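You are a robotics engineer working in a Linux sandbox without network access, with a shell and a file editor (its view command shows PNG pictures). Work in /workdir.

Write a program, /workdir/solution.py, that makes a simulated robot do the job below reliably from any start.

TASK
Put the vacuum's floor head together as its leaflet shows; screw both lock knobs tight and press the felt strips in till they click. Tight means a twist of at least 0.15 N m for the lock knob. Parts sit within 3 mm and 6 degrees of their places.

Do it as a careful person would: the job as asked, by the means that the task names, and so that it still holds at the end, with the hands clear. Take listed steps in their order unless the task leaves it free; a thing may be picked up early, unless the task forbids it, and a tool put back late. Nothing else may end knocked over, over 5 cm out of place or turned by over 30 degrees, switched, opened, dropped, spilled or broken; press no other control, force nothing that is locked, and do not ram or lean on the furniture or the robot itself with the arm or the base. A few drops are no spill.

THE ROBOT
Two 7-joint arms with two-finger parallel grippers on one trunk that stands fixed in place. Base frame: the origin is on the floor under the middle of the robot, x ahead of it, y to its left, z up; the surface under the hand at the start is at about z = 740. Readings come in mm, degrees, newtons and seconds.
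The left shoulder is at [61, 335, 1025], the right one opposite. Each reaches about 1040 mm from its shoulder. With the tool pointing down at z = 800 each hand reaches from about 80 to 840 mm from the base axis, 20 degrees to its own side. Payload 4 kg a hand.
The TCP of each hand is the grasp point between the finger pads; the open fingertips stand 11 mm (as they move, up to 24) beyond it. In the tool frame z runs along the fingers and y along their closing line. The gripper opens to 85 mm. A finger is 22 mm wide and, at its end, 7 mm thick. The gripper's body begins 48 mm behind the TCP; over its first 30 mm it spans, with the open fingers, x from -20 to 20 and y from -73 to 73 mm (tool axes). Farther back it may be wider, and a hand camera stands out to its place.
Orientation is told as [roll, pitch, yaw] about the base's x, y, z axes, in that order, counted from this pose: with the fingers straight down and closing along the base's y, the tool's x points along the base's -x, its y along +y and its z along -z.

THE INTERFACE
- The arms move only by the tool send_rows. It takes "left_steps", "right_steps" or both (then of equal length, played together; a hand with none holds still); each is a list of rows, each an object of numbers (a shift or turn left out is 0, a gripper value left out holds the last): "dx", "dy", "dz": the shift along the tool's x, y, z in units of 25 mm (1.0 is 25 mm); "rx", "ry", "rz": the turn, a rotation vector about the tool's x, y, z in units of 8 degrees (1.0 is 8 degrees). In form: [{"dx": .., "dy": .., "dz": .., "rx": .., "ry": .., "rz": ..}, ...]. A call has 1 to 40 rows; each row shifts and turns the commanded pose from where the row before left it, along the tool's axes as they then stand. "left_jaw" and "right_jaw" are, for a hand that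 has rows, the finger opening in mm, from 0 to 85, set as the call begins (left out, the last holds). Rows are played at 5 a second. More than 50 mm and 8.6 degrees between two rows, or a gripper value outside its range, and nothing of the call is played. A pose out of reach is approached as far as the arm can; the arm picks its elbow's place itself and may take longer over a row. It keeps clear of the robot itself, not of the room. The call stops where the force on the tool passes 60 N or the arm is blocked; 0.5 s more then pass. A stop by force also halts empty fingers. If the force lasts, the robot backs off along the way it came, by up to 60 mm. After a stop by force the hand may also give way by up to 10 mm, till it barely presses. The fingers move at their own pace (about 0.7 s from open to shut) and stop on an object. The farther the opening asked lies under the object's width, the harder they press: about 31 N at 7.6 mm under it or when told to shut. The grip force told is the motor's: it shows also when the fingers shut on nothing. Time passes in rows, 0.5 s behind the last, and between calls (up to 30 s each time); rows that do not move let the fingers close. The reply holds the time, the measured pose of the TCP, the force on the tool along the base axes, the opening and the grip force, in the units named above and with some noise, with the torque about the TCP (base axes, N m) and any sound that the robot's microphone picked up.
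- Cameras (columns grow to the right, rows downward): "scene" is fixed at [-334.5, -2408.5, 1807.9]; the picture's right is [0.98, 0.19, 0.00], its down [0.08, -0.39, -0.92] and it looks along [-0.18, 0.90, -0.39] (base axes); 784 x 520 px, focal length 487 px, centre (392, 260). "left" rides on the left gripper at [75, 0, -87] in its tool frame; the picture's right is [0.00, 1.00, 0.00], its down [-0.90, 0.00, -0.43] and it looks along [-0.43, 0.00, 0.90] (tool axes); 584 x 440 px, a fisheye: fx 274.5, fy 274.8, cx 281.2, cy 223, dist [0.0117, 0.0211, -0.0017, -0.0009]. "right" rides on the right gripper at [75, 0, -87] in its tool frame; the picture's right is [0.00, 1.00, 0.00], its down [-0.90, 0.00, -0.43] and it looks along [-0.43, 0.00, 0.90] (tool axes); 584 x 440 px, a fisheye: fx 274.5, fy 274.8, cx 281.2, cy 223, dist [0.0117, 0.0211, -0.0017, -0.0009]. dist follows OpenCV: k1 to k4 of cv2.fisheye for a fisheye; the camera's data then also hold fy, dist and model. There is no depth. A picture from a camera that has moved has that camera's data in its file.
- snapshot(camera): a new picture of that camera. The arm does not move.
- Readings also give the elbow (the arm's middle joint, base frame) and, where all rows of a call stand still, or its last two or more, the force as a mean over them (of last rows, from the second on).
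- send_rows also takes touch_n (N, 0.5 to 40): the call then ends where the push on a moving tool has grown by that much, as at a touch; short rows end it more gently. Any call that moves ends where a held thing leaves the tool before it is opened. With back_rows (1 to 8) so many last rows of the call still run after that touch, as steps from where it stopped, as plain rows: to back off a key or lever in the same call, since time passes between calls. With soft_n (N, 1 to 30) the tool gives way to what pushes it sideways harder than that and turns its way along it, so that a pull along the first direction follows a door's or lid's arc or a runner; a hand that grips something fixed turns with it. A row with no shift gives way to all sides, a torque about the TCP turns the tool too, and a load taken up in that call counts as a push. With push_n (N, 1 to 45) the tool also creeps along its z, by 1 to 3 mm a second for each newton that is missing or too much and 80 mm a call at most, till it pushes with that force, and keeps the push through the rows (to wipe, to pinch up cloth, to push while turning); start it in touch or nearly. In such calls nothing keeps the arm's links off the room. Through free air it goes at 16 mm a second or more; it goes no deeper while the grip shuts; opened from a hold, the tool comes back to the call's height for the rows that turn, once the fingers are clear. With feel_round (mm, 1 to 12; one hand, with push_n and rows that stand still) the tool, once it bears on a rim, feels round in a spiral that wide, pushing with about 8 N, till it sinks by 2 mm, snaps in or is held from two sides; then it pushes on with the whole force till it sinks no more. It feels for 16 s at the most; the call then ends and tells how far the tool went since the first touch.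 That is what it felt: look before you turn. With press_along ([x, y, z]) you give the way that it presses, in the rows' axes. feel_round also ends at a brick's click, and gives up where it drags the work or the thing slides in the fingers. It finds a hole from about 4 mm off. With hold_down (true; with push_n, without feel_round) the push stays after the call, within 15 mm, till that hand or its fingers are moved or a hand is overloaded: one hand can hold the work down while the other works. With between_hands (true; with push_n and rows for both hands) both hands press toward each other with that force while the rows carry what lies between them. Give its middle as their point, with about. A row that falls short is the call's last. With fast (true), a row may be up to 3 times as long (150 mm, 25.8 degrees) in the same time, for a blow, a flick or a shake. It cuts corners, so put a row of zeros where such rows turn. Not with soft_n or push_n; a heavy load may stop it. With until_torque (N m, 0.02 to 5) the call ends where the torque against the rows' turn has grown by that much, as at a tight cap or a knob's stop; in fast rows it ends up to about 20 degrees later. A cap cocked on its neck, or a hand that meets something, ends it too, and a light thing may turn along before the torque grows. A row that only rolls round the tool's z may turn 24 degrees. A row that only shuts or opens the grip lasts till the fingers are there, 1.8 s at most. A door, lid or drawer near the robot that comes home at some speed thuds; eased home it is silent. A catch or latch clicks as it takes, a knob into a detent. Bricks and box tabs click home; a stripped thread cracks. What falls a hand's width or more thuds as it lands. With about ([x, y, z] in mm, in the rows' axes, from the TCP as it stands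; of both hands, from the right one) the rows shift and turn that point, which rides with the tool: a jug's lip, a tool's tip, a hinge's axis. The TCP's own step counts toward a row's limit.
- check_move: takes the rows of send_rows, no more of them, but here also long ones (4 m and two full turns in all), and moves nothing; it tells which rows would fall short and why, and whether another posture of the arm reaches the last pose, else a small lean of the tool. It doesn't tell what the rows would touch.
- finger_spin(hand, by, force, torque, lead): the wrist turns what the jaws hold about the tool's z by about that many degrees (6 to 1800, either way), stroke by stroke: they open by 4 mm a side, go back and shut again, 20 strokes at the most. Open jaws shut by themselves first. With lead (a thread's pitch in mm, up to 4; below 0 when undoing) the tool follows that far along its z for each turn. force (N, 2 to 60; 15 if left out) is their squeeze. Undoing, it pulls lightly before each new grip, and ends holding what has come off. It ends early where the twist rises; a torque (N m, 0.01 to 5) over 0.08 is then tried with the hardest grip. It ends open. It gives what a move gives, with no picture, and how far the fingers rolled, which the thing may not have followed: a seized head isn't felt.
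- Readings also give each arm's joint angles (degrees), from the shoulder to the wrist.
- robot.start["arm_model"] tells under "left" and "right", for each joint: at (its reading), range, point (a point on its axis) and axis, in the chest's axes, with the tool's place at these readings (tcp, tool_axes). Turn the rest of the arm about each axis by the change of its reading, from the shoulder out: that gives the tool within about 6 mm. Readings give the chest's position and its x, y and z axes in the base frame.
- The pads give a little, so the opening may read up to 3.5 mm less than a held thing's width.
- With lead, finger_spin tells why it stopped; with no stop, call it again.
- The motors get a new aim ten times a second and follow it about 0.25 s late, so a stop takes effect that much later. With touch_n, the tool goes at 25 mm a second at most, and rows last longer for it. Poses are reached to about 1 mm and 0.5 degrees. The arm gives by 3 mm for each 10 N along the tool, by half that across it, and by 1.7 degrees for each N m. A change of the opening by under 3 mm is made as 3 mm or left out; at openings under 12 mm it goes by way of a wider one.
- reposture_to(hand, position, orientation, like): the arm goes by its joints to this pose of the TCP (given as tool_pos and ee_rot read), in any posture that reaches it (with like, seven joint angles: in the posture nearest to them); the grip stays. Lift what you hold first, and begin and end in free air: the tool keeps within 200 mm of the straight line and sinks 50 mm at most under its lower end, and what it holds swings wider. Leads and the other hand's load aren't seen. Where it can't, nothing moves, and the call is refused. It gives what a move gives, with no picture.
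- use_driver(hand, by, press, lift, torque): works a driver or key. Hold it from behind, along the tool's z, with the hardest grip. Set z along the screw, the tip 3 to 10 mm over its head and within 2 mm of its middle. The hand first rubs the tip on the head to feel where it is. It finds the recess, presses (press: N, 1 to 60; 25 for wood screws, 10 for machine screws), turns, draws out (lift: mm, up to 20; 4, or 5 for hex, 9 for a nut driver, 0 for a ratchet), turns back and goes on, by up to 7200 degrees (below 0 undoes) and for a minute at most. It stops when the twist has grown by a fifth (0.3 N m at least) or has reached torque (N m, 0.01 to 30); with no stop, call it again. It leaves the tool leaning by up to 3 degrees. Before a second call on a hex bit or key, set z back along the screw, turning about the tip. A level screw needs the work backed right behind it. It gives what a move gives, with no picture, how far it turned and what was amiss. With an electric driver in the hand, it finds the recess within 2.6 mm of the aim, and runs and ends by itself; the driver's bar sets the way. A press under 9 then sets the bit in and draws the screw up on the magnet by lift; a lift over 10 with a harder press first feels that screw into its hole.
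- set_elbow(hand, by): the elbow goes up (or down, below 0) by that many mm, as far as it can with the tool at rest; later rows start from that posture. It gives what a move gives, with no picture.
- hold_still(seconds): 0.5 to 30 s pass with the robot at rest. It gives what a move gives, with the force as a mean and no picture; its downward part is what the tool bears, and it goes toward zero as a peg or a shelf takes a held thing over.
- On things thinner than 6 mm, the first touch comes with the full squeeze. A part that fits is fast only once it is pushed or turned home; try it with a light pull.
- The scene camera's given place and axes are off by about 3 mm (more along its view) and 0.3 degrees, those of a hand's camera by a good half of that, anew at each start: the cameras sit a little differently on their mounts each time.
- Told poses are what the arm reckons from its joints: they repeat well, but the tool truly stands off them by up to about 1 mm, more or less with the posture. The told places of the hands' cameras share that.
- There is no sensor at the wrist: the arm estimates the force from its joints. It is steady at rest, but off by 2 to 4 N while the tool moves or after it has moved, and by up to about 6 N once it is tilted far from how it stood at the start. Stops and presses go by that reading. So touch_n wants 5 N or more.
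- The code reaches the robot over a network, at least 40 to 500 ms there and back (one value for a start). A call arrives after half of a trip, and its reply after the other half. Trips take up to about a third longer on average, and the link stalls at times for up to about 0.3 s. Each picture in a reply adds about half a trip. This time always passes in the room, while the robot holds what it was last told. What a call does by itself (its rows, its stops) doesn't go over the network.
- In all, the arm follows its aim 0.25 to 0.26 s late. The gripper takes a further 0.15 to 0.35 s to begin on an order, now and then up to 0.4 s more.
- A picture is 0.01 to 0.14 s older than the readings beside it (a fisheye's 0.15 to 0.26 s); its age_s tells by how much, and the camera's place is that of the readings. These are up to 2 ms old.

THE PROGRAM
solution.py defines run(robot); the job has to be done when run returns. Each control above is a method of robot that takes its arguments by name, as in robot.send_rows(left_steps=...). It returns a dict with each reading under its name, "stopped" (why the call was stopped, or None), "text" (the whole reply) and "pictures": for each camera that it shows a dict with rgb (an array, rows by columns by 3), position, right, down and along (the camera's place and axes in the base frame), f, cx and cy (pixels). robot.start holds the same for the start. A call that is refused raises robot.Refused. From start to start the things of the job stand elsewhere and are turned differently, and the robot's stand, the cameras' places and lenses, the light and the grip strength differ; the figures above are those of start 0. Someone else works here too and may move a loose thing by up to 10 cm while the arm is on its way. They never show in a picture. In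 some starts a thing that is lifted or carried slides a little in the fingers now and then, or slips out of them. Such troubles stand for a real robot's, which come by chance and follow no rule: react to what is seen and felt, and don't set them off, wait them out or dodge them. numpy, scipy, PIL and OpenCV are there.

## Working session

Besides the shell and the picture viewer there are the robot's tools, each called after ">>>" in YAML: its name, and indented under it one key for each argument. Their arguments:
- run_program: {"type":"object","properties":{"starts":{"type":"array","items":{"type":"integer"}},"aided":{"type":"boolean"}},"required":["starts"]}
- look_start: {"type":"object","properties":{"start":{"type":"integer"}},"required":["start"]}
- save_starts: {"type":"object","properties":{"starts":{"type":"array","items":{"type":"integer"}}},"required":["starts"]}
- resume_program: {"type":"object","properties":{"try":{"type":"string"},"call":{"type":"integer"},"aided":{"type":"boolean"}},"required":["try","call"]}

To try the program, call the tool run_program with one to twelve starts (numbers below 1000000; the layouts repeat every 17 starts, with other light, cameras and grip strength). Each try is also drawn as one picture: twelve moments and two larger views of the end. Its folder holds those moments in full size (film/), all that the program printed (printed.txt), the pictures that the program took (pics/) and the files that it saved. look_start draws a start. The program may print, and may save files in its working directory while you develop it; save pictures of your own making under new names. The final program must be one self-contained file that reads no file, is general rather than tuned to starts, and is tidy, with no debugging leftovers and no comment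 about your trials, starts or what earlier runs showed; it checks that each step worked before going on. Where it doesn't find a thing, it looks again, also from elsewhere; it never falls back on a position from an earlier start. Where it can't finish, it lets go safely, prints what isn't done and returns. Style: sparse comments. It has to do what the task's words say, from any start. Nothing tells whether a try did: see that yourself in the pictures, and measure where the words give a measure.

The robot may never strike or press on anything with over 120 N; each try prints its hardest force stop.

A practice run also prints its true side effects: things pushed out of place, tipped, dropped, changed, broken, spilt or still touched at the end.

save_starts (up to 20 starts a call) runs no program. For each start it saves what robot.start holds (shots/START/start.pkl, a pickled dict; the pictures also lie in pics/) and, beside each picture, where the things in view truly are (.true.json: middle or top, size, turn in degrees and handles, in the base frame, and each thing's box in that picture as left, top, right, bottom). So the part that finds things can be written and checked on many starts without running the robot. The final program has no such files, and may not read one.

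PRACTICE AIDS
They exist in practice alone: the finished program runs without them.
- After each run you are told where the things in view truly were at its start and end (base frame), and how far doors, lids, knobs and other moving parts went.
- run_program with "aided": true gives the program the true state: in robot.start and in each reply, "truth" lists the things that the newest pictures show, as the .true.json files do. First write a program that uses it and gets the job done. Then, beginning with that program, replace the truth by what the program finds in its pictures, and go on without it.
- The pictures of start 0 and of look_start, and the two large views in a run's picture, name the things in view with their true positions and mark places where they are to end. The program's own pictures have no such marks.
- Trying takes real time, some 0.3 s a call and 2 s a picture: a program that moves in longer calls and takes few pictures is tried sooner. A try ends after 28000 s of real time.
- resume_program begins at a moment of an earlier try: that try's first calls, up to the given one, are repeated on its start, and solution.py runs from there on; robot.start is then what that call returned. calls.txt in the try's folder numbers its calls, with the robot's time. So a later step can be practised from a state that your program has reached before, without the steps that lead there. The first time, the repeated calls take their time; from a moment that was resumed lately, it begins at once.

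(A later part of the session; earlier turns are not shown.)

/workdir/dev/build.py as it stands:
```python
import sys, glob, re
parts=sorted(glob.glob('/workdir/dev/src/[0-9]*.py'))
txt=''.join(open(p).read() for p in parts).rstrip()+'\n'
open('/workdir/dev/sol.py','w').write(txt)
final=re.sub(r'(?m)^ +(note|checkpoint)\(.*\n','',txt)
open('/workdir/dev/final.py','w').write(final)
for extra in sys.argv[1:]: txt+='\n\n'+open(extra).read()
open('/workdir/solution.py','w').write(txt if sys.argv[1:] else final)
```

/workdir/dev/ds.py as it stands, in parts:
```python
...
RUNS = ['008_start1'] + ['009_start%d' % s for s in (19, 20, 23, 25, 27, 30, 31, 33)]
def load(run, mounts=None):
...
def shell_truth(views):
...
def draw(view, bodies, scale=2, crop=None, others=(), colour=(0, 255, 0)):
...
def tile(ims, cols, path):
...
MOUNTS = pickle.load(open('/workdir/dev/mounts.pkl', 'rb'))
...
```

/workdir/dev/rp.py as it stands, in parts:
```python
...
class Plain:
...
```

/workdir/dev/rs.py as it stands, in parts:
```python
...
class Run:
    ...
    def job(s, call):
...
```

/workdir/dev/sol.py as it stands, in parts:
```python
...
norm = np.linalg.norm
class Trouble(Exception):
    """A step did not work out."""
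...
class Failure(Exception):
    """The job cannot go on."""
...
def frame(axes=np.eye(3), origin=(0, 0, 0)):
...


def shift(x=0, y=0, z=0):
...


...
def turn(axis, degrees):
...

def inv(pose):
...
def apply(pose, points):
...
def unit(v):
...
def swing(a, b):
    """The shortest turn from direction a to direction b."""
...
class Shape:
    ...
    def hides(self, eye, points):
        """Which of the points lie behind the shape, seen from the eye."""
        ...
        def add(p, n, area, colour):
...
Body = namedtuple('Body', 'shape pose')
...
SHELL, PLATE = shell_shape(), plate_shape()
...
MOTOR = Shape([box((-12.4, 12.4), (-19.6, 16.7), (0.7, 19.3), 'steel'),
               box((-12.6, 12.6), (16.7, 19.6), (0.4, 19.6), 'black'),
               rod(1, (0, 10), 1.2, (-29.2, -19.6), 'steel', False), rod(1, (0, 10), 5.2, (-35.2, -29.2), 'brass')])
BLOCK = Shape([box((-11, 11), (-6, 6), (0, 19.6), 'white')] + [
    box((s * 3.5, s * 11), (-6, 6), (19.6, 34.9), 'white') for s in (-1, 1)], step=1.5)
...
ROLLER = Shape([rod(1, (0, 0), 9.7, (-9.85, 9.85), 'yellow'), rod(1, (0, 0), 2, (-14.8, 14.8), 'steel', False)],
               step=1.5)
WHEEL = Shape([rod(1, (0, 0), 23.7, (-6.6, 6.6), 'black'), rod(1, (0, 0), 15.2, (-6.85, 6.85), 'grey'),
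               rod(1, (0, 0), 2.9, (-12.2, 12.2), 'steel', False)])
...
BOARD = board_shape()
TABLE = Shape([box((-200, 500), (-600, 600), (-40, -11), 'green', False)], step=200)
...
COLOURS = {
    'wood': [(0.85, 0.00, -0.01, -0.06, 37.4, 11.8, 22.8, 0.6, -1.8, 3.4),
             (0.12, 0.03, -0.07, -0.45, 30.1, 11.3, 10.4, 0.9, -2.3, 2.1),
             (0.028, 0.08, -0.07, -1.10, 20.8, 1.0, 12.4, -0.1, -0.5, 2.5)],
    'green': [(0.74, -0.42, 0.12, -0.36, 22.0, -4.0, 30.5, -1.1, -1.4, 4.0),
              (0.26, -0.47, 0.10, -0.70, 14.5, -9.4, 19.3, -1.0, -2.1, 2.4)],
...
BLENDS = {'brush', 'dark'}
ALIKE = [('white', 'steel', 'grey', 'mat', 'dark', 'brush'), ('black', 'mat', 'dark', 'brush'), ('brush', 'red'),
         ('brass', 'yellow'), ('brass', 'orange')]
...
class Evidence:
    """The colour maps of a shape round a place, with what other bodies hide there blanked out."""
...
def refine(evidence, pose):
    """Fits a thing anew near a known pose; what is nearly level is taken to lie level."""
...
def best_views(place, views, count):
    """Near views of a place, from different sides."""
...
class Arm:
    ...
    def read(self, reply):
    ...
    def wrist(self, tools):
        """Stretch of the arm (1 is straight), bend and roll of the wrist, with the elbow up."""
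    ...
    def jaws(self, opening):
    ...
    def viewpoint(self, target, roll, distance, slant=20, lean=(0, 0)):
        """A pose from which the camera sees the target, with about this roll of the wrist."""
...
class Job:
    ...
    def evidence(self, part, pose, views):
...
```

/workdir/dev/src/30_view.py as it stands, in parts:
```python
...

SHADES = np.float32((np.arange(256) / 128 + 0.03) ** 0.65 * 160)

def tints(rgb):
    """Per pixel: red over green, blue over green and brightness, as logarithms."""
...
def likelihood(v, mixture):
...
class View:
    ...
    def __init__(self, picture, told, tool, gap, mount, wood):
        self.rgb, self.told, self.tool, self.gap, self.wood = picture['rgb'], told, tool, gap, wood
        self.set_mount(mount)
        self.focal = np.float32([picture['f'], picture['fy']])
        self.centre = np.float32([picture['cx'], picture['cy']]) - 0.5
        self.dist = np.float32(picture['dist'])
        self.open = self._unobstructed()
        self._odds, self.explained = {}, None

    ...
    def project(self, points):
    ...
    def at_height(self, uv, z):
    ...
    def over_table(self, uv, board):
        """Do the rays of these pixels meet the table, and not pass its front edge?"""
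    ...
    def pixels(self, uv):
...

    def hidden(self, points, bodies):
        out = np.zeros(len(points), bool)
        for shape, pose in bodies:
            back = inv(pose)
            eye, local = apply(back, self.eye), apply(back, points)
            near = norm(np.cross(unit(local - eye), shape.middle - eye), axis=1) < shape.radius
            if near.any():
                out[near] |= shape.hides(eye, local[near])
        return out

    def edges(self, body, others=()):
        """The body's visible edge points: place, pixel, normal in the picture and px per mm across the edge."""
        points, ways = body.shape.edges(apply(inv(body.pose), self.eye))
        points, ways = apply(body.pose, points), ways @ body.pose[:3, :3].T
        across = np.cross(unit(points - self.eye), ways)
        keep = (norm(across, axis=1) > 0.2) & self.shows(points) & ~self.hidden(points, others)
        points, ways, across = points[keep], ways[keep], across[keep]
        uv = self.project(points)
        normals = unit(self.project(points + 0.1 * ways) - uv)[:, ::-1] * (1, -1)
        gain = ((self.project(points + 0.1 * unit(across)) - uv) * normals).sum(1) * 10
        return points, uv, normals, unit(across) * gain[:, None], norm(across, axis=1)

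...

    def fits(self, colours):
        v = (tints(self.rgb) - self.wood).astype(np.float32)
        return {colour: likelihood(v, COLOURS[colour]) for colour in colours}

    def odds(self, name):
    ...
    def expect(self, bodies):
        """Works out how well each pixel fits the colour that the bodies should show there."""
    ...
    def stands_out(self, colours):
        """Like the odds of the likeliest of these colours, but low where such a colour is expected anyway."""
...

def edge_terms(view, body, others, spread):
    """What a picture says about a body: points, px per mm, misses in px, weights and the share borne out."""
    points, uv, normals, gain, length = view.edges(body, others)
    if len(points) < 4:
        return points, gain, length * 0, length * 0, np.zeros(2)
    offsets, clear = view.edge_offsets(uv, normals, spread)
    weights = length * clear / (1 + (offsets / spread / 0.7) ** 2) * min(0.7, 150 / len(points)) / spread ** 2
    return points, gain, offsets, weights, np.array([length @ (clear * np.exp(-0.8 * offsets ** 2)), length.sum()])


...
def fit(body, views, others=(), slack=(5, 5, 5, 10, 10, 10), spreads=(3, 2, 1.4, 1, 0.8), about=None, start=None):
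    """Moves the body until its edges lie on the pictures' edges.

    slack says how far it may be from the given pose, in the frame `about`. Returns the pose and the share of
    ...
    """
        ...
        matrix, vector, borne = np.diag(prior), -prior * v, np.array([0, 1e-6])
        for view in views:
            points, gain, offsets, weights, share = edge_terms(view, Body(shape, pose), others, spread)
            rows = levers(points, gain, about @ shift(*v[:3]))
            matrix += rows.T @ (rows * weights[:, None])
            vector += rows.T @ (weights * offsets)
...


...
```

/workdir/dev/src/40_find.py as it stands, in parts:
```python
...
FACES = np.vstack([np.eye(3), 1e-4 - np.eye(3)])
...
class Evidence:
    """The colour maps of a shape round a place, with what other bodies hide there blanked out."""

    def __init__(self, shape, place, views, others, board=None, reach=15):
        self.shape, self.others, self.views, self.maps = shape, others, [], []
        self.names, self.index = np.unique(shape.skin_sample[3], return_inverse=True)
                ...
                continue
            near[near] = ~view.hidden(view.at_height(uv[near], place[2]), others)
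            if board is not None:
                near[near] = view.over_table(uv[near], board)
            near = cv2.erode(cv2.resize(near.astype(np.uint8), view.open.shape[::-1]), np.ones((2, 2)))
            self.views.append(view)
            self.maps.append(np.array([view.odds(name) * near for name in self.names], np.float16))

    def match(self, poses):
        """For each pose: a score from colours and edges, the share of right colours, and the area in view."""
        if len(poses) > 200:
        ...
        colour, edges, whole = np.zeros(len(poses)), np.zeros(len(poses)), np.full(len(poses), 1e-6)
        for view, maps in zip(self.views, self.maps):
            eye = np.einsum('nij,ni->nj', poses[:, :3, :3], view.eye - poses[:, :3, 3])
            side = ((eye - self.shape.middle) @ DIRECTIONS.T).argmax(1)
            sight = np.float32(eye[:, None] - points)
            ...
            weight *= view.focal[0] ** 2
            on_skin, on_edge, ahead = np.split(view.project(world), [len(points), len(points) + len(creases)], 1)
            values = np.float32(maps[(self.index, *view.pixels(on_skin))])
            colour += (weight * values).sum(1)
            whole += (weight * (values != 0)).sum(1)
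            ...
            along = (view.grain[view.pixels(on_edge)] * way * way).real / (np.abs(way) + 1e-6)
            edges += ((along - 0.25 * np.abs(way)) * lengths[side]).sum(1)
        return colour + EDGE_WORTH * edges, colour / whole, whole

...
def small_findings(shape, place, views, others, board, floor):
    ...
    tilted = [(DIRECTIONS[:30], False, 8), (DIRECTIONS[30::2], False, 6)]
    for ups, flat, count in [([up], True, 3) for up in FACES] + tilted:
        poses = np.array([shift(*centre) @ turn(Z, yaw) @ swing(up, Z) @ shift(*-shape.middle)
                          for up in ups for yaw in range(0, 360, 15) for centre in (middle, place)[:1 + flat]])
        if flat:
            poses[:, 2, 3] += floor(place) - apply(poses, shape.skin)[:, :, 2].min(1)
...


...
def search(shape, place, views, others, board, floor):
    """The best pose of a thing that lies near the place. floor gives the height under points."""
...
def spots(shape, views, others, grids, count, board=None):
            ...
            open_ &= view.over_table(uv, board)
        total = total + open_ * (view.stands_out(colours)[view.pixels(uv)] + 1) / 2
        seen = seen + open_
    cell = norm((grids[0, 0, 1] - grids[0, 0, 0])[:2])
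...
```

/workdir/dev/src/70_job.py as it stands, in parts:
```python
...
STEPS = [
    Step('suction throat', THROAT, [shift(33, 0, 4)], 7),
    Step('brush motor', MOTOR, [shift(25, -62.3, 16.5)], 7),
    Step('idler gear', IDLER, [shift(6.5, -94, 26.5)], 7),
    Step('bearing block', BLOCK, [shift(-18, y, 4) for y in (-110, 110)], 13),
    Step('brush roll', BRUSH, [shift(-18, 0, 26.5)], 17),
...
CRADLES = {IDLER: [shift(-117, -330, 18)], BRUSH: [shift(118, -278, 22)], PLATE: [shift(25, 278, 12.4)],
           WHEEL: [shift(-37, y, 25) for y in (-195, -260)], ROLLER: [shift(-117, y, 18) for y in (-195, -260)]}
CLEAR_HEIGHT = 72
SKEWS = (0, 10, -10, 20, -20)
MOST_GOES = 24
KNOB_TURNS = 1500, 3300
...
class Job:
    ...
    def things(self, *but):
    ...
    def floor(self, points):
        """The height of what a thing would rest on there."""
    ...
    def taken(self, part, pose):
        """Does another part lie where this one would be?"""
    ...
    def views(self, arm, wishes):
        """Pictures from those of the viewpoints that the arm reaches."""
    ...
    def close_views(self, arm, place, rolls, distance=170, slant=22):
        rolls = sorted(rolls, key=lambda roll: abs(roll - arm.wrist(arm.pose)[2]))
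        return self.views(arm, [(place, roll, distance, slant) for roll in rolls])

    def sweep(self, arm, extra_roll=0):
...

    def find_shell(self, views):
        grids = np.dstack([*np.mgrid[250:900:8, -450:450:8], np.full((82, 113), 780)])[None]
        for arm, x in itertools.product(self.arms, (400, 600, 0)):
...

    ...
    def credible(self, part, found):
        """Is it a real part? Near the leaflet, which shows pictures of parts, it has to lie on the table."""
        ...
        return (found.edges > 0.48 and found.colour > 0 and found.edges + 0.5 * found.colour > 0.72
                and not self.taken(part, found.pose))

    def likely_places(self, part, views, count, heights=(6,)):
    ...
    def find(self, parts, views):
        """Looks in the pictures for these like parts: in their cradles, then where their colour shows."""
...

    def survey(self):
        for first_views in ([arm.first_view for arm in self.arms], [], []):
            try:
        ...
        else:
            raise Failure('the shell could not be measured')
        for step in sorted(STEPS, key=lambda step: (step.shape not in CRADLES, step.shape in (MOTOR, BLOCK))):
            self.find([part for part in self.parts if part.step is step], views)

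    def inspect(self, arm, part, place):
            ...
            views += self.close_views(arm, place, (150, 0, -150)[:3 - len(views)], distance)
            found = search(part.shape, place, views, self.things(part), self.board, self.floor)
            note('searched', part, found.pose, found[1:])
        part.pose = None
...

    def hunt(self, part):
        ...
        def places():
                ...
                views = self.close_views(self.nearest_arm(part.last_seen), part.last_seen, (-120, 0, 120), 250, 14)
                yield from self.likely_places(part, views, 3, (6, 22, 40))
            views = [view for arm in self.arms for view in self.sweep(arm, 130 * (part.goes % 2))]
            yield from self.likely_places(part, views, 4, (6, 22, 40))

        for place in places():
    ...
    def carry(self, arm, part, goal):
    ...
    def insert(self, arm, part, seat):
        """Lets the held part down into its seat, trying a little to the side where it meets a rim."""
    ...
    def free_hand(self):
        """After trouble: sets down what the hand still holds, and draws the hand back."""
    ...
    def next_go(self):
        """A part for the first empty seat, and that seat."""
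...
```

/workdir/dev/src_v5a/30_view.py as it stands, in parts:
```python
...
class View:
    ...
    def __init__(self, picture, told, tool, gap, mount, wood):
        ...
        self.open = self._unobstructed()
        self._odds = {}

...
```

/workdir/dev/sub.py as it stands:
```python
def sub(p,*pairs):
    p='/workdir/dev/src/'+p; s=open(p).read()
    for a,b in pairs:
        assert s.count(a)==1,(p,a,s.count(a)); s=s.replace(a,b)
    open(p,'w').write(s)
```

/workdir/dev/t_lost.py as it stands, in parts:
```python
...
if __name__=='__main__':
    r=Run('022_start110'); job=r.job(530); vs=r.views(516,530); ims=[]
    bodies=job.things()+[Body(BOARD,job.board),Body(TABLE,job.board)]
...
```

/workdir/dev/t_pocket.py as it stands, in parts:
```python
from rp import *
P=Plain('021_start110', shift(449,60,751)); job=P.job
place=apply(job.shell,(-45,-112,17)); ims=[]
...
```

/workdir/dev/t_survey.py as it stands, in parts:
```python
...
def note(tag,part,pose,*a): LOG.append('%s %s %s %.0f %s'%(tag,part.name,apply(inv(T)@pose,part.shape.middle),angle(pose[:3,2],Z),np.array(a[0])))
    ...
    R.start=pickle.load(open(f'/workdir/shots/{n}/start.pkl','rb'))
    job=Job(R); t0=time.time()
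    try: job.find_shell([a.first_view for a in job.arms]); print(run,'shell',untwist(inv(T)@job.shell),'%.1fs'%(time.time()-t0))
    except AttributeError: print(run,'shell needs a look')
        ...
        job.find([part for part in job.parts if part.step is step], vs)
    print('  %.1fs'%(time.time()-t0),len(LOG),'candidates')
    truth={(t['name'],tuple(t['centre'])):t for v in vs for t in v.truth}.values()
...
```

View /tmp/a.png

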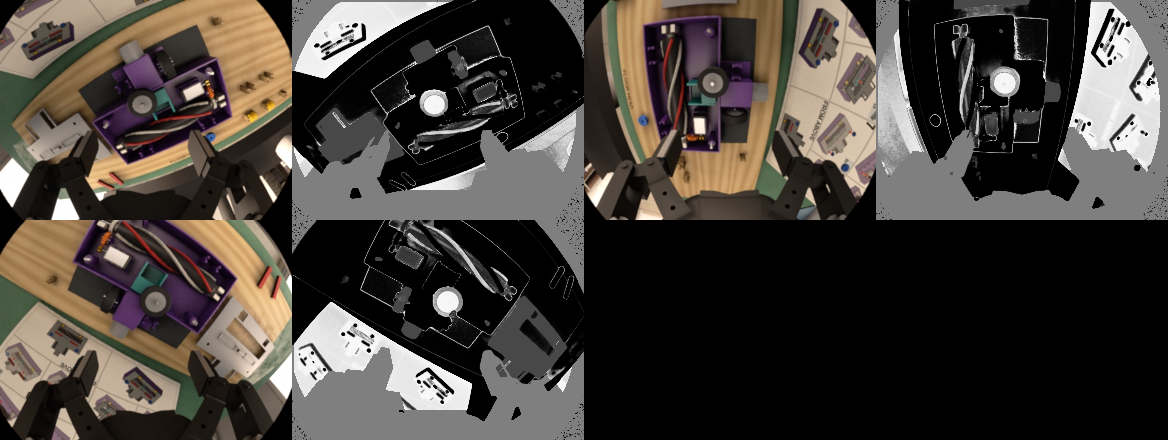

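```bash
cd /workdir/dev; cat > /tmp/ed.py <<'E'
import sys,re; sys.path.insert(0,'/workdir/dev')
from sub import sub
p='/workdir/dev/src/30_view.py'; s=open(p).read()
a=s.index("    def fits(self, colours):"); b=s.index("def edge_terms")
s=s[:a]+'''    def colours_of(self, bodies):
        """For every second pixel, the colour of the body in front."""
        rays = self.coarse_rays @ self.pose[:3, :3].T
        depth, colours = np.full(rays.shape[:2], np.inf), np.full(rays.shape[:2], '', object)
        for shape, pose in bodies:
            eye, local = apply(inv(pose), self.eye), rays @ pose[:3, :3]
            near = norm(np.cross(local, shape.middle - eye), axis=2) < shape.radius
            entries = shape.entries(eye, eye + local[near])
            near[near] = first = entries.min(0) < depth[near]
            depth[near] = entries.min(0)[first]
            colours[near] = [shape.solids[k].colour for k in entries.argmin(0)[first]]
        return colours

    def weigh_colours(self, known=()):
        """Works out the odds. A colour counts for nothing where the known bodies should show one like it."""
        v, expected = (tints(self.rgb) - self.wood).astype(np.float32), self.colours_of(known)
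        fits = {colour: likelihood(v, mixture) for colour, mixture in COLOURS.items()}
        explained = np.max([own * cv2.resize(cv2.dilate(np.uint8(expected == colour), None), own.shape[::-1])
                            for colour, own in fits.items()], axis=0)
        for colour, own in fits.items():
            alike = {c for group in ALIKE if colour in group for c in group} | {colour}
            rival = np.max([f for c, f in fits.items() if c not in alike | BLENDS], axis=0)
            ratio = np.minimum(own / (rival + 0.01), np.maximum(own / (4 * explained + 0.01), 1))
            self._odds[colour] = (np.tanh(np.log(ratio) / 3) * self.open * 127).astype(np.int8)

    def odds(self, name):
        """Per pixel, from -1 to 1: is it this colour rather than another?"""
        if not self._odds:
            self.weigh_colours()
        return self._odds[name] / np.float32(127)


'''+s[b:]
s=s.replace("self._odds, self.explained = {}, None","self._odds = {}")
open(p,'w').write(s)
sub('40_find.py',
("""        total = total + open_ * (view.stands_out(colours)[view.pixels(uv)] + 1) / 2
""","""        total = total + open_ * np.max([view.odds(colour)[view.pixels(uv)] for colour in colours], axis=0).clip(0)
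"""),
("""    for ups, flat, count in [([up], True, 3) for up in FACES] + tilted:
        poses = np.array([shift(*centre) @ turn(Z, yaw) @ swing(up, Z) @ shift(*-shape.middle)
                          for up in ups for yaw in range(0, 360, 15) for centre in (middle, place)[:1 + flat]])
""","""    for ups, flat, count in [([up], True, 3) for up in FACES] + tilted:
        poses = np.array([shift(*centre) @ turn(Z, yaw) @ swing(up, Z) @ shift(*-shape.middle)
                          for up in ups for yaw in range(0, 360, 15) for centre in (middle, place)])
"""))
sub('70_job.py',
("""        for view in views:
            if view.explained is None:
                view.expect(self.things() + [Body(BOARD, self.board), Body(TABLE, self.board)])
""",""),
("""    def find_shell(self, views):
""","""    def against_scenery(self, views, *but):
        \"\"\"The pictures, set to bring out what the known things do not explain.\"\"\"
        for view in views:
            view.weigh_colours(self.things(*but) + [Body(BOARD, self.board), Body(TABLE, self.board)])
        return views

    def find_shell(self, views):
"""),
("""            raise Failure('the shell could not be measured')
""","""            raise Failure('the shell could not be measured')
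        self.against_scenery(views)
"""),
("""            found = search(part.shape, place, views, self.things(part), self.board, self.floor)
            note('searched'""","""            self.against_scenery(views, part)
            found = search(part.shape, place, views, self.things(part), self.board, self.floor)
            note('searched'"""),
("""                yield from self.likely_places(part, views, 3, (6, 22, 40))
""","""                yield from self.likely_places(part, self.against_scenery(views), 3, HEIGHTS)
"""),
("""            yield from self.likely_places(part, views, 4, (6, 22, 40))
""","""            yield from self.likely_places(part, self.against_scenery(views), 4, HEIGHTS)
"""),
("""CLEAR_HEIGHT = 72
""","""CLEAR_HEIGHT = 72
HEIGHTS = (6, 18, 30, 42, 54)
"""))
sub2=open('/workdir/dev/t_survey.py').read().replace("    t0=time.time()\n    for step","    t0=time.time(); job.against_scenery(vs)\n    for step")
open('/workdir/dev/t_survey.py','w').write(sub2)
E
python3 /tmp/ed.py; python3 build.py
cat > t_lost2.py <<'E'
from rp import *
from rs import Run
def show(job,part,vs,n=1):
    t0=time.time(); job.against_scenery(vs); ps=job.likely_places(part,vs,6,HEIGHTS)
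    print([apply(inv(job.shell),p).round() for p in ps],time.time()-t0)
    for p in ps[:n]:
        f=search(part.shape,p,vs,job.things(part),job.board,job.floor); print(apply(inv(job.shell)@f.pose,part.shape.middle),f.pose[2,:3],np.array(f[1:]),job.credible(part,f),time.time()-t0)
r=Run('022_start110'); job=r.job(530); part=[p for p in job.parts if p.shape is WHEEL and p.seat is None and p.pose is None][0]
show(job,part,r.views(516,530))
P=Plain('021_start110', shift(449,60,751)); job=P.job
for p in job.parts[:8]: p.seat=p.step.seats[[q for q in job.parts if q.step is p.step].index(p)]; p.pose=job.shell@p.seat
part=[p for p in job.parts if p.shape is ROLLER][0]
show(job,part,[P.view(k) for k in (693,698,702)])
show(job,part,[P.view(k) for k in (789,794,798)])
E
python3 t_lost2.py
```

```text
[array([56., 24., 58.]), array([ 171., -140.,   40.]), array([ 167., -112.,   52.]), array([103., 340.,  40.]), array([-24.,  -7.,  46.]), array([ 98., 252.,   4.])] 3.433685302734375
[54.25 22.91 46.81] [0. 1. 0.] [   0.37    0.66 9359.96] True 8.5011625289917
left 0.6258569761623797 [ 0.99  0.15 -0.01]
right 0.7900449279969696 [-0.24  0.6  -0.03]
[array([-116., -196.,   16.]), array([ -44., -108.,   22.]), array([  88., -148.,   52.]), array([ 116., -140.,   40.]), array([136., -60.,  52.]), array([148., -92.,  28.])] 2.4900574684143066
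[-116.83 -195.1    17.93] [-0.  0.  1.] [   0.93    0.84 2777.77] True 5.41891622543335
[array([-116., -196.,   16.]), array([ -44., -108.,   22.]), array([  88., -148.,   52.]), array([ 148., -128.,   28.]), array([152., -88.,  28.]), array([136., -60.,  52.])] 2.4864697456359863
[-116.95 -195.11   17.68] [-0.  0.  1.] [   0.95    0.8  2748.51] True 5.395632266998291
```

```bash
cd /workdir/dev; cat > /tmp/ed.py <<'E'
import sys,re; sys.path.insert(0,'/workdir/dev')
from sub import sub
sub('70_job.py',
("""        rolls = sorted(rolls, key=lambda roll: abs(roll - arm.wrist(arm.pose)[2]))
        return self.views(arm, [(place, roll, distance, slant) for roll in rolls])
""","""        \"\"\"Pictures of a place from several sides, steeper where the shell is in the way.\"\"\"
        def hidden(wish):
            eye = (inv(self.shell) @ arm.viewpoint(*wish) @ arm.camera)[:3, 3]
            return SHELL.hides(eye, apply(inv(self.shell), [place]))[0]

        rolls = sorted(rolls, key=lambda roll: abs(roll - arm.wrist(arm.pose)[2]))
        return self.views(arm, [min(((place, roll, distance, slant * share) for share in (1, 0.5, 0)), key=hidden)
                                for roll in rolls])
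"""))
E
python3 /tmp/ed.py; python3 build.py; sed -i 's/show(job,part,\[P.view(k) for k in (\(.*\))\])/show(job,part,[P.view(k) for k in (\1)],2)/' t_lost2.py; python3 t_lost2.py | tail -6; (time bash both.sh t_survey.py) 2>&1 | cut -c1-170
```

```text
[array([-116., -196.,   16.]), array([ -44., -108.,   22.]), array([  88., -148.,   52.]), array([ 116., -140.,   40.]), array([136., -60.,  52.]), array([148., -92.,  28.])] 2.3252713680267334
[-116.83 -195.1    17.93] [-0.  0.  1.] [   0.93    0.84 2777.77] True 5.196649789810181
[ -44.46 -112.05   17.06] [ 0.   -0.85  0.53] [  0.16   0.81 694.78] True 8.255173683166504
[array([-116., -196.,   16.]), array([ -44., -108.,   22.]), array([  88., -148.,   52.]), array([ 148., -128.,   28.]), array([152., -88.,  28.]), array([136., -60.,  52.])] 2.3413708209991455
[-116.95 -195.11   17.68] [-0.  0.  1.] [   0.95    0.8  2748.51] True 5.079087972640991
[ -45.23 -111.47   19.7 ] [-0.    0.73  0.68] [  0.23   0.56 822.91] False 8.133562088012695
008_start1 shell [ 0.53  0.4  -4.36  0.    0.   -0.03] 2.5s
  65.0s 19 candidates
009_start19 shell [-1.14  2.63  3.66  0.    0.    0.01] 1.2s
  65.2s 20 candidates
009_start20 shell [ 0.21 -0.11  1.06  0.    0.   -0.06] 1.3s
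  70.6s 21 candidates
009_start23 shell [-1.62  1.02  1.74  0.    0.    0.05] 1.4s
  59.6s 18 candidates
  BAD felt strip [-176.  381.   -5.] 90 [ 3.4 90.  90. ]
      candidate felt strip [-98.08 222.9    3.51] 0 [   0.65    0.88 3004.6 ]
      candidate felt strip [  26.72 -277.07   -4.09] 107 [  0.33   0.38 331.69]
      candidate felt strip [-31.4  232.32  -3.78] 47 [  -0.96    0.47 -497.35]
      candidate felt strip [-177.9   381.9    -7.63] 90 [   0.2     0.83 1880.86]
      candidate felt strip [-177.72  381.85   -7.23] 90 [   0.2     0.82 1888.23]
009_start25 shell [-1.41  1.48  2.54  0.    0.    0.21] 1.3s
  60.8s 18 candidates
009_start27 shell [-2.22 -0.65  0.31  0.    0.   -0.12] 2.6s
  77.1s 22 candidates
009_start30 shell [ 0.28  1.83 -1.92  0.    0.    0.26] 1.2s
  73.1s 22 candidates
  BAD bearing block [-157. -177.   15.] 0 [321.5  11.9   0.1]
      candidate bearing block [-156.31 -175.85   16.92] 0 [  0.29   0.56 595.14]
      candidate bearing block [-85.33 136.45  16.9 ] 0 [   0.35    0.69 1715.99]
      candidate bearing block [-31.11 237.85   8.22] 90 [ 0.21  0.44 86.52]
      candidate bearing block [-31.33 177.82  10.22] 90 [   0.37    0.36 -646.03]
      candidate bearing block [123.63 322.76   9.21] 90 [ -0.6    0.4  765.07]
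009_start31 shell [ 0.84  0.19 -1.02  0.    0.    0.02] 1.2s
  65.3s 20 candidates
009_start33 shell [ 1.97  2.13  0.36  0.    0.   -0.  ] 2.4s
  55.9s 17 candidates
  BAD felt strip [-66. 386.   3.] 0 [3.1 0.1 0.1]
      candidate felt strip [-67.61 386.88   5.21] 0 [   0.72    0.87 3281.78]
      candidate felt strip [ -59.31 -298.79    4.16] 124 [  0.39   0.49 428.19]
      candidate felt strip [-34.48 226.4    6.07] 97 [  -0.48    0.46 -125.39]
      candidate felt strip [-183.05  122.46   -5.01] 90 [   0.23    0.77 2093.07]

real	5m30.499s
user	10m5.960s
sys	0m0.864s
```

```bash
cd /workdir/dev; cat > /tmp/ed.py <<'E'
import sys,re; sys.path.insert(0,'/workdir/dev')
from sub import sub
sub('30_view.py',
("""        explained = np.max([own * cv2.resize(cv2.dilate(np.uint8(expected == colour), None), own.shape[::-1])
                            for colour, own in fits.items()], axis=0)
""","""        explained = {colour: own * cv2.resize(cv2.dilate(np.uint8(expected == colour), None), own.shape[::-1])
                     for colour, own in fits.items()}
"""),
("""            ratio = np.minimum(own / (rival + 0.01), np.maximum(own / (4 * explained + 0.01), 1))
""","""            double = 4 * np.max([explained[c] for c in alike], axis=0)
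            ratio = np.minimum(own / (rival + 0.01), np.maximum(own / (double + 0.01), 1))
"""))
E
python3 /tmp/ed.py; python3 build.py; cat > t_pocket.py <<'E'
from rp import *
P=Plain('021_start110', shift(449,60,751)); job=P.job
for p in job.parts[:8]: p.seat=p.step.seats[[q for q in job.parts if q.step is p.step].index(p)]; p.pose=job.shell@p.seat
part=[p for p in job.parts if p.shape is ROLLER][0]
place=apply(job.shell,(-45,-112,17)); ims=[]
for ks in ((693,698,702),(789,794,798)):
  vs=job.against_scenery([P.view(k) for k in ks]); f=search(ROLLER,place,vs,job.things(part),job.board,job.floor); print(apply(inv(job.shell),f.pose[:3,3]),f.pose[:3,1],f[1:])
  ev=job.evidence(part,f.pose,vs)
  for v,m in zip(ev.views,ev.maps):
    uv=v.project(place); c=tuple(map(float,uv))
    ims.append(cv2.getRectSubPix(draw(v,[Body(ROLLER,f.pose)],4,others=job.things(part)),(300,300),(c[0]*4+1.5,c[1]*4+1.5)))
    o=np.uint8(127+127*m[list(ev.names).index('yellow')].astype(float)); ims.append(np.dstack([cv2.resize(cv2.getRectSubPix(o,(75,75),c),(300,300),interpolation=cv2.INTER_NEAREST)]*3))
tile(ims,4,'/tmp/a.png')
E
python3 t_pocket.py
```

```text
left 0.6258569761623797 [ 0.99  0.15 -0.01]
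right 0.7900449279969696 [-0.24  0.6  -0.03]
[ -44.47 -112.05   17.06] [ 0.53  0.04 -0.85] (np.float64(0.1643962799724786), np.float64(0.8105916315928169), np.float64(706.7692648894481))
[ -44.32 -112.13   17.19] [ 0.53  0.04 -0.85] (np.float64(0.10511867665197992), np.float64(0.8508475388982495), np.float64(538.3403653598068))
```

View /tmp/a.png

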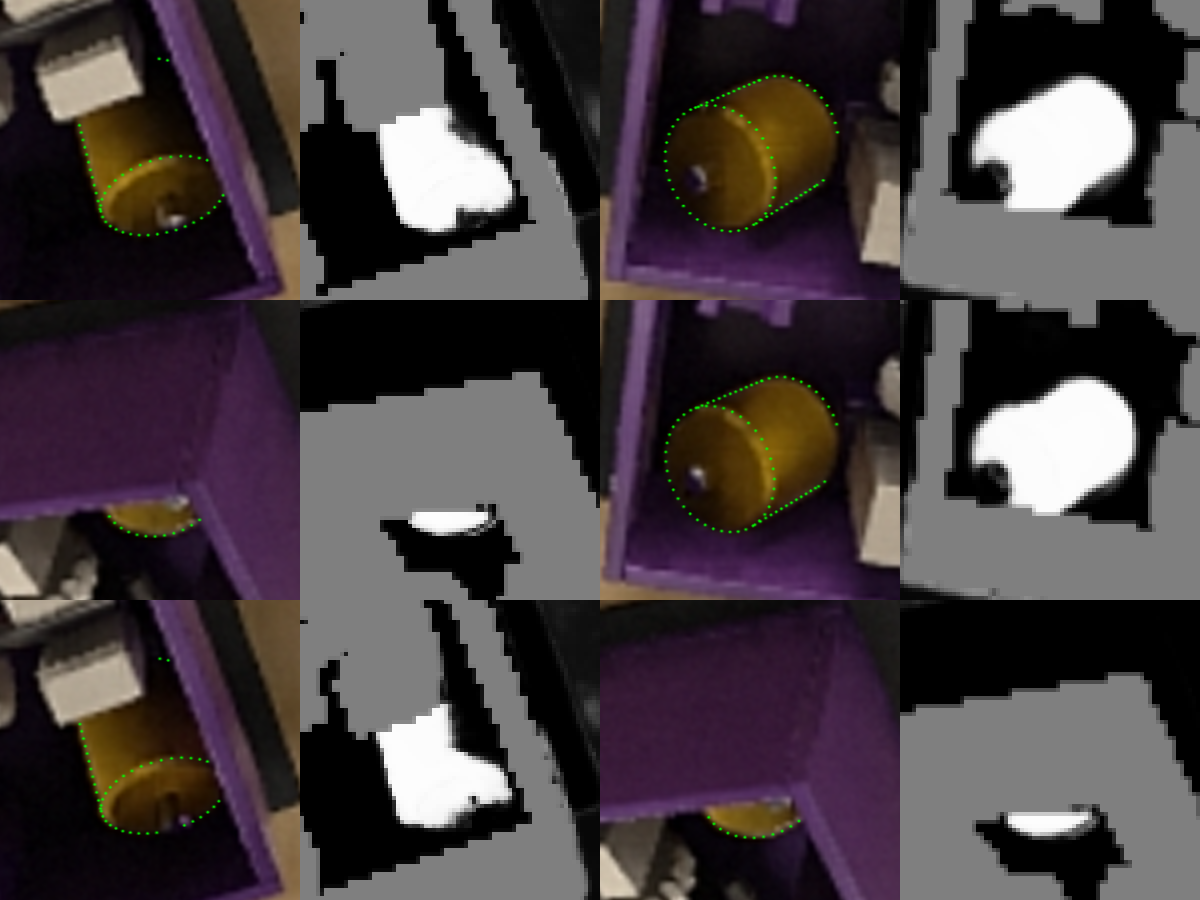

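```bash
cd /workdir/dev; cat > /tmp/ed.py <<'E'
import sys,re; sys.path.insert(0,'/workdir/dev')
from sub import sub
p='/workdir/dev/src/30_view.py'; s=open(p).read()
a=s.index("    def colours_of(self"); b=s.index("    def weigh_colours")
s=s[:a]+s[b:]
a=s.index("    def hidden(self"); b=s.index("    def edges(self")
s=s[:a]+'''    def cast(self, rays, bodies):
        """How far along each ray the first of the bodies lies, and its colour there."""
        depth, colours = np.full(rays.shape[:-1], FAR), np.full(rays.shape[:-1], None)
        for shape, pose in bodies:
            eye, local = apply(inv(pose), self.eye), rays @ pose[:3, :3]
            near = norm(np.cross(local, shape.middle - eye), axis=-1) < shape.radius
            if near.any():
                entries = shape.entries(eye, eye + local[near])
                near[near] = first = entries.min(0) < depth[near]
                depth[near] = entries.min(0)[first]
                colours[near] = np.array([solid.colour for solid in shape.solids])[entries.argmin(0)[first]]
        return depth, colours

    def hidden(self, points, bodies):
        return self.cast(unit(points - self.eye), bodies)[0] < 0.999 * norm(points - self.eye, axis=1)

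'''+s[b:]
open(p,'w').write(s)
sub('30_view.py',
("""SHADES = np""","""FAR = 1e4
SHADES = np"""),
("""        v, expected = (tints(self.rgb) - self.wood).astype(np.float32), self.colours_of(known)
""","""        v = (tints(self.rgb) - self.wood).astype(np.float32)
        _, expected = self.cast(self.coarse_rays @ self.pose[:3, :3].T, known)
"""))
sub('40_find.py',
('''    """The colour maps of a shape round a place, with what other bodies hide there blanked out."""''',
 '''    """The colour maps of a shape round a place, and maps of how far off other bodies block the sight."""'''),
("self.shape, self.others, self.views, self.maps = shape, others, [], []","self.shape, self.others, self.views, self.maps, self.depths = shape, others, [], [], []"),
("""            near[near] = ~view.hidden(view.at_height(uv[near], place[2]), others)
            if board is not None:
                near[near] = view.over_table(uv[near], board)
            near = cv2.erode(cv2.resize(near.astype(np.uint8), view.open.shape[::-1]), np.ones((2, 2)))
            self.views.append(view)
""","""            if board is not None:
                near[near] = view.over_table(uv[near], board)
            depth = np.full(near.shape, FAR)
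            depth[near] = view.cast(rays[near], others)[0]
            near, depth = (cv2.erode(np.float32(m).repeat(2, 0).repeat(2, 1), np.ones((2, 2))) for m in (near, depth))
            self.views.append(view)
            self.depths.append(depth)
"""),
("""        for view, maps in zip(self.views, self.maps):
            eye = np.einsum""","""        cuts = len(points), len(points) + len(creases)
        for view, maps, depth in zip(self.views, self.maps, self.depths):
            eye = np.einsum"""),
("""            on_skin, on_edge, ahead = np.split(view.project(world), [len(points), len(points) + len(creases)], 1)
            values = np.float32(maps[(self.index, *view.pixels(on_skin))])
""","""            uv = view.project(world)
            on_skin, on_edge, ahead = np.split(uv, cuts, 1)
            clear = np.split(norm(world - np.float32(view.eye), axis=2) < depth[view.pixels(uv)] + 2, cuts, 1)
            values = np.float32(maps[(self.index, *view.pixels(on_skin))]) * clear[0]
"""),
("""* lengths[side]).sum(1)""","""* lengths[side] * clear[1]).sum(1)"""),
("""            for view, maps in zip(self.views, self.maps):
                rows, columns = np.nonzero(maps[list(self.names).index(self.shape.solids[0].colour)] > 0.3)
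""","""            for view, maps, depth in zip(self.views, self.maps, self.depths):
                own = maps[list(self.names).index(self.shape.solids[0].colour)]
                rows, columns = np.nonzero((own > 0.3) & (depth > norm(guess - view.eye) - 5))
"""))
E
python3 /tmp/ed.py; python3 build.py; python3 t_lost2.py | grep -v array; (time bash both.sh t_survey.py) 2>&1 | cut -c1-170
```

```text
[54.25 22.91 46.87] [-0.  1.  0.] [   0.37    0.66 9277.76] True 8.74732518196106
left 0.6258569761623797 [ 0.99  0.15 -0.01]
right 0.7900449279969696 [-0.24  0.6  -0.03]
[-116.83 -195.1    17.92] [0. 0. 1.] [   0.93    0.84 2782.28] True 5.815499782562256
[ -44.48 -112.05   17.05] [ 0.   -0.85  0.53] [   0.36    0.81 1641.63] True 9.407983541488647
[-116.75 -195.11   17.97] [-0.  0.  1.] [   0.95    0.82 2778.25] True 5.9166481494903564
[ -44.33 -112.14   17.19] [ 0.   -0.85  0.53] [   0.29    0.85 1418.11] True 9.373402833938599
008_start1 shell [ 0.53  0.4  -4.36  0.    0.   -0.03] 3.1s
  79.7s 19 candidates
009_start19 shell [-1.14  2.63  3.66  0.    0.    0.01] 1.6s
  81.0s 20 candidates
009_start20 shell [ 0.21 -0.11  1.06  0.    0.   -0.06] 1.7s
  93.0s 22 candidates
009_start23 shell [-1.62  1.02  1.74  0.    0.    0.05] 1.7s
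  71.3s 18 candidates
  BAD felt strip [-176.  381.   -5.] 90 [ 3.4 90.  90. ]
      candidate felt strip [-98.08 222.9    3.51] 0 [   0.65    0.88 3004.66]
      candidate felt strip [  34.4  -290.84    3.93] 180 [   0.25    0.37 -139.59]
      candidate felt strip [-14.03 246.39   2.36] 180 [ -0.01   0.63 582.73]
      candidate felt strip [-177.9   381.9    -7.63] 90 [   0.2     0.83 1881.24]
      candidate felt strip [-177.72  381.85   -7.23] 90 [   0.2     0.82 1888.23]
009_start25 shell [-1.41  1.48  2.54  0.    0.    0.21] 1.8s
  74.8s 18 candidates
009_start27 shell [-2.22 -0.65  0.31  0.    0.   -0.12] 3.1s
  85.6s 20 candidates
009_start30 shell [ 0.28  1.83 -1.92  0.    0.    0.26] 1.8s
  107.0s 25 candidates
009_start31 shell [ 0.84  0.19 -1.02  0.    0.    0.02] 1.7s
  87.2s 21 candidates
009_start33 shell [ 1.97  2.13  0.36  0.    0.   -0.  ] 3.1s
  68.0s 17 candidates
  BAD felt strip [-181.  121.   -5.] 90 [289.2   8.1   0.1]
      candidate felt strip [-67.61 386.88   5.21] 0 [   0.72    0.87 3281.78]
      candidate felt strip [ -59.48 -298.72    4.22] 123 [  0.4    0.49 459.02]
      candidate felt strip [-33.69 228.91  12.58] 180 [  0.5    0.48 852.49]
      candidate felt strip [-119.1  -157.78    3.71] 88 [  0.19   0.52 299.31]
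  BAD felt strip [-66. 386.   3.] 0 [3.1 0.1 0.1]
      candidate felt strip [-67.61 386.88   5.21] 0 [   0.72    0.87 3281.78]
      candidate felt strip [ -59.48 -298.72    4.22] 123 [  0.4    0.49 459.02]
      candidate felt strip [-33.69 228.91  12.58] 180 [  0.5    0.48 852.49]
      candidate felt strip [-119.1  -157.78    3.71] 88 [  0.19   0.52 299.31]

real	6m50.826s
user	12m43.892s
sys	0m0.854s
```

```bash
cd /workdir/dev; cat > /tmp/ed.py <<'E'
import sys,re; sys.path.insert(0,'/workdir/dev')
from sub import sub
sub('70_job.py',
("""        self.against_scenery(views)
        for step in sorted(STEPS, key=lambda step: (step.shape not in CRADLES, step.shape in (MOTOR, BLOCK))):
            self.find([part for part in self.parts if part.step is step], views)
""","""        self.find_parts(views)
"""),
("""    def survey(self):
""","""    def find_parts(self, views):
        for cradled in (True, False):
            self.against_scenery(views)
            for step in sorted(STEPS, key=lambda step: step.shape in (MOTOR, BLOCK)):
                if (step.shape in CRADLES) == cradled:
                    self.find([part for part in self.parts if part.step is step], views)

    def survey(self):
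"""))
s=open('/workdir/dev/t_survey.py').read()
a=s.index("; job.against_scenery(vs)"); b=s.index("    print('  %.1fs'")
open('/workdir/dev/t_survey.py','w').write(s[:a]+"; job.find_parts(vs)\n"+s[b:])
E
python3 /tmp/ed.py; python3 build.py; (time bash both.sh t_survey.py) 2>&1 | cut -c1-170 | grep -v " shell "; cat /tmp/log_00* | awk '{gsub(/[\[\]]/," "); if ($(NF-1)<0.62 || $(NF-2)<0.4) print}' | cut -c11-120
```

```text
  98.6s 19 candidates
  98.8s 20 candidates
  109.2s 22 candidates
  82.9s 18 candidates
  BAD felt strip [-176.  381.   -5.] 90 [ 3.4 90.  90. ]
      candidate felt strip [-98.08 222.9    3.51] 0 [   0.65    0.88 3004.66]
      candidate felt strip [  34.4  -290.84    3.93] 180 [   0.25    0.37 -139.59]
      candidate felt strip [-177.9   381.9    -7.63] 90 [   0.2     0.83 1881.24]
      candidate felt strip [-177.72  381.85   -7.23] 90 [   0.2     0.82 1888.23]
      candidate felt strip [-180.    223.36   -4.46] 90 [  -0.1     0.64 -352.51]
  93.4s 18 candidates
  104.2s 20 candidates
  122.2s 25 candidates
  100.2s 21 candidates
  80.1s 17 candidates

real	8m14.531s
user	15m4.736s
sys	0m1.005s
rear wheel   -36.47 -195.01   24.26  0     0.29    0.67 2878.83 
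rear wheel  -146.77 -387.4    -4.42  63    -0.24    0.35 -577.98 
rear wheel   -5.34 149.01  -1.98  13     0.15    0.3  -133.94 
rear wheel  -31.29 249.44  -7.18  0     -0.74     0.28 -1133.15 
rear wheel  -46.85 321.65  -2.19  0     -0.81     0.22 -1128.6  
rear wheel   -37.22 -194.84   26.01  0     0.31    0.75 3691.67 
rear wheel   -37.48 -259.52   25.1   0     0.35    0.77 2674.2  
rear wheel    56.94 -363.91    1.02  60    -0.3     0.43 -291.16 
rear wheel  -30.58 261.04  -5.59  0     -0.75     0.29 -1159.45 
rear wheel  -20.69 322.17   3.22  71     -0.14     0.24 -1128.86 
rear wheel  -58.73 186.72  22.44  0   -0.97   0.09 337.09 
rear wheel  -27.14 384.94   5.73  70     -0.17     0.24 -1092.52 
brush roll   117.64 -277.81   21.58  0     0.82    0.59 9701.97 
rear wheel   -37.12 -194.86   24.5   0     0.39    0.66 3600.58 
rear wheel   -36.85 -260.25   25.34  0     0.54    0.61 2910.91 
rear wheel  -126.95 -138.28    6.47  85  -0.17  0.27 16.97 
rear wheel   -1.46 284.33  22.72  0   -0.88   0.22 811.83 
rear wheel  -26.85 320.77  -0.97  17     -0.61     0.29 -1914.08 
rear wheel  -10.08 136.19  -1.45  27    0.1    0.46 820.25 
lock knob  -166.1  -202.07   -0.01  55     0.64    0.59 1061.69 
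lock knob   11.48 167.71   4.66  19   -0.4    0.37 -28.47 
felt strip  -112.95 -132.62    7.07  118    0.02   0.49 208.47 
felt strip    34.4  -290.84    3.93  180     0.25    0.37 -139.59 
felt strip  -177.9   381.9    -7.63  90     0.2     0.83 1881.24 
felt strip  -177.72  381.85   -7.23  90     0.2     0.82 1888.23 
felt strip  -180.    223.36   -4.46  90    -0.1     0.64 -352.51 
brush motor    35.08 -286.34    8.91  0     0.75    0.61 3563.2  
brush motor  -146.49 -428.79    1.18  18     0.18    0.78 1237.46 
brush motor  -108.44  111.96   19.38  80     -0.14     0.36 -1427.04 
brush motor  -188.14  382.95   -2.63  89   -0.12   0.55 137.19 
brush motor   27.04 366.37   0.84  17    -0.05    0.28 -194.68 
rear wheel   -36.68 -194.77   26.23  0     0.35    0.7  3847.48 
rear wheel    46.47 -407.6     0.49  53    -0.38    0.42 -602.35 
rear wheel  -28.89 252.67  -3.75  7     -0.71     0.24 -1323.94 
rear wheel  -39.89 321.41 -14.39  18    -0.52    0.3  -542.1  
rear wheel   -2.44 158.58 -17.76  32    -0.01    0.12 -192.59 
felt strip    48.76 -407.     -0.23  133   0.44  0.4  78.54 
brush motor    52.82 -403.07    9.16  0     0.61    0.61 3268.02 
rear wheel   -36.45 -194.52   26.95  0     0.39    0.72 3843.49 
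rear wheel   -61.3  -406.47    2.62  90    -0.21    0.31 -612.84 
rear wheel   -1.13 302.49  11.53  9   -0.66   0.56 294.76 
rear wheel  -59.57 337.17  22.44  0  -0.98  0.08 85.87 
rear wheel   -6.82 158.96 -20.61  32    0.02   0.25 -29.91 
lock knob    41.2  -348.92    5.71  0     0.39    0.79 2544.07 
lock knob    53.29 -120.81   -5.4   61   -0.7    0.61 193.6  
lock knob     7.99 -126.57    1.69  83   -0.9    0.63 603.45 
lock knob   -43.72 -123.59    3.88  85   -0.82   0.65 809.92 
bearing block  -156.82 -175.54   16.06  0    0.32   0.58 560.13 
bearing block   129.86 -202.97    9.79  90   0.08  0.94 32.64 
bearing block   31.04 345.68  -6.72  82   -0.81   0.62 712.33 
rear wheel   -37.82 -195.03   24.98  0     0.34    0.65 3574.07 
rear wheel  -140.48  245.85   -7.9   31     -0.7      0.27 -1664.64 
rear wheel  -34.14 244.03  22.77  0    -0.71    0.28 -713.08 
rear wheel  -58.13 348.65  22.27  0   -0.97   0.14 476.99 
rear wheel  -179.22 -421.1    -0.25  29    -0.56    0.48 -185.64 
felt strip  -148.18  236.16    3.47  98    0.04   0.51 -14.58 
brush motor  -150.28  238.9    24.32  90    0.27   0.48 451.37 
felt strip   -63.32 -299.01    6.12  118    0.44   0.51 327.53 
felt strip  -119.1  -157.78    3.71  88    0.19   0.52 299.31 
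felt strip  -183.05  122.46   -5.01  90     0.23    0.77 2093.07 
```

```bash
cd /workdir/dev; cat > t_wheel.py <<'E'
from ds import *
sol.note=lambda *a: None
class R: pass
for run in RUNS:
    vs=load(run,MOUNTS[run]); T=shell_truth(vs); n=int(run.split('start')[1])%17
    R.start=pickle.load(open(f'/workdir/shots/{n}/start.pkl','rb')); job=Job(R); job.shell=job.board=T@shift(z=.8)
    vs=[v for v in vs if v.tag in('cal','survey')]; part=[p for p in job.parts if p.shape is WHEEL][0]; out=[]
    full=list(COLOURS['purple'])
    for mix in (full,full[:2]):
        COLOURS['purple']=mix
        for c in CRADLES[WHEEL]:
            pose=job.board@c; near=best_views(pose[:3,3],vs,3)
            for v in near: v._odds={}
            out.append(refine(job.evidence(part,pose,near),pose).colour)
            if mix is not full: out.append(refine(Evidence(WHEEL,pose[:3,3],near,job.things(part)+[Body(BOARD,job.board)],job.board),pose).colour)
    COLOURS['purple']=full
    print(run,np.array(out))
E
python3 t_wheel.py
```

```text
008_start1 [0.29 0.43 0.29 0.36 0.43 0.48]
009_start19 [0.31 0.35 0.31 0.39 0.35 0.4 ]
009_start20 [0.39 0.54 0.39 0.44 0.54 0.57]
009_start23 [0.44 0.61 0.45 0.55 0.61 0.64]
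009_start25 [0.54 0.69 0.55 0.65 0.69 0.73]
009_start27 [0.35 0.61 0.35 0.43 0.61 0.64]
009_start30 [0.39 0.54 0.39 0.48 0.54 0.57]
009_start31 [0.34 0.53 0.34 0.43 0.53 0.56]
009_start33 [0.5  0.64 0.51 0.58 0.64 0.67]
```

```bash
cd /workdir/dev; cat > /tmp/ed.py <<'E'
import sys,re; sys.path.insert(0,'/workdir/dev')
from sub import sub
sub('70_job.py',
("""                and not self.taken(part, found.pose))
""","""                and found.score > 150 and not self.taken(part, found.pose))
"""))
E
python3 /tmp/ed.py; cat > e_astray.py <<'E'
# practice only: lets each small part go once just over the shell, to try out finding and fetching it
MOST_GOES = 14
_insert, _astray = Job.insert, set()
def _astray_insert(self, arm, part, seat):
    if part.shape.large or id(part) in _astray: return _insert(self, arm, part, seat)
    _astray.add(id(part)); rng = np.random.default_rng(int(abs(self.board[0, 3]) * 1000) + len(_astray))
    line = np.linspace(apply(inv(self.shell), part.last_seen), seat[:3, 3], 200)
    line = line[(line[:, 0] > -66) & (line[:, 0] < 110) & (abs(line[:, 1]) < 127)]
    x, y = line[rng.integers(len(line)), :2] + rng.normal(0, 9, 2)
    pose = self.shell @ shift(x, y, 0) @ turn(Z, rng.uniform(-40, 40)) @ frame(seat[:3, :3])
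    pose = shift(z=self.shell[2, 3] + 62 - apply(pose, part.shape.surface)[:, 2].min()) @ pose
    self.carry(arm, part, pose @ inv(part.held)); arm.jaws(arm.gap + 12)
    part.held = part.pose = None
    part.last_seen = apply(self.shell @ seat, (*rng.normal(0, 5, 2), 0)); part.last_seen[2] = self.floor(part.last_seen) + 10
    note('ASTRAY', part.name, round(x), round(y))
    raise Trouble('practice')
Job.insert = _astray_insert
_assemble = Job.assemble
def _go_on(self):
    while True:
        try: return _assemble(self)
        except Failure:
            part, seat = self.next_go(); note('GIVEN UP', part.name); print('GIVEN UP', part.name)
            if part.shape.large: raise
            part.step.seats[:] = [s for s in part.step.seats if s is not seat]
            part.step = part.step._replace(seats=[])
            self.free_hand()
Job.assemble = _go_on
_print = print
def print(*a, **k):
    if k or not str(a[0]).startswith('Trying'): _print(*a, **k)
E
python3 build.py e_log.py e_astray.py; python3 -c "import sys; sys.path.insert(0,'/workdir'); import solution"
```

```text
(no output)
```

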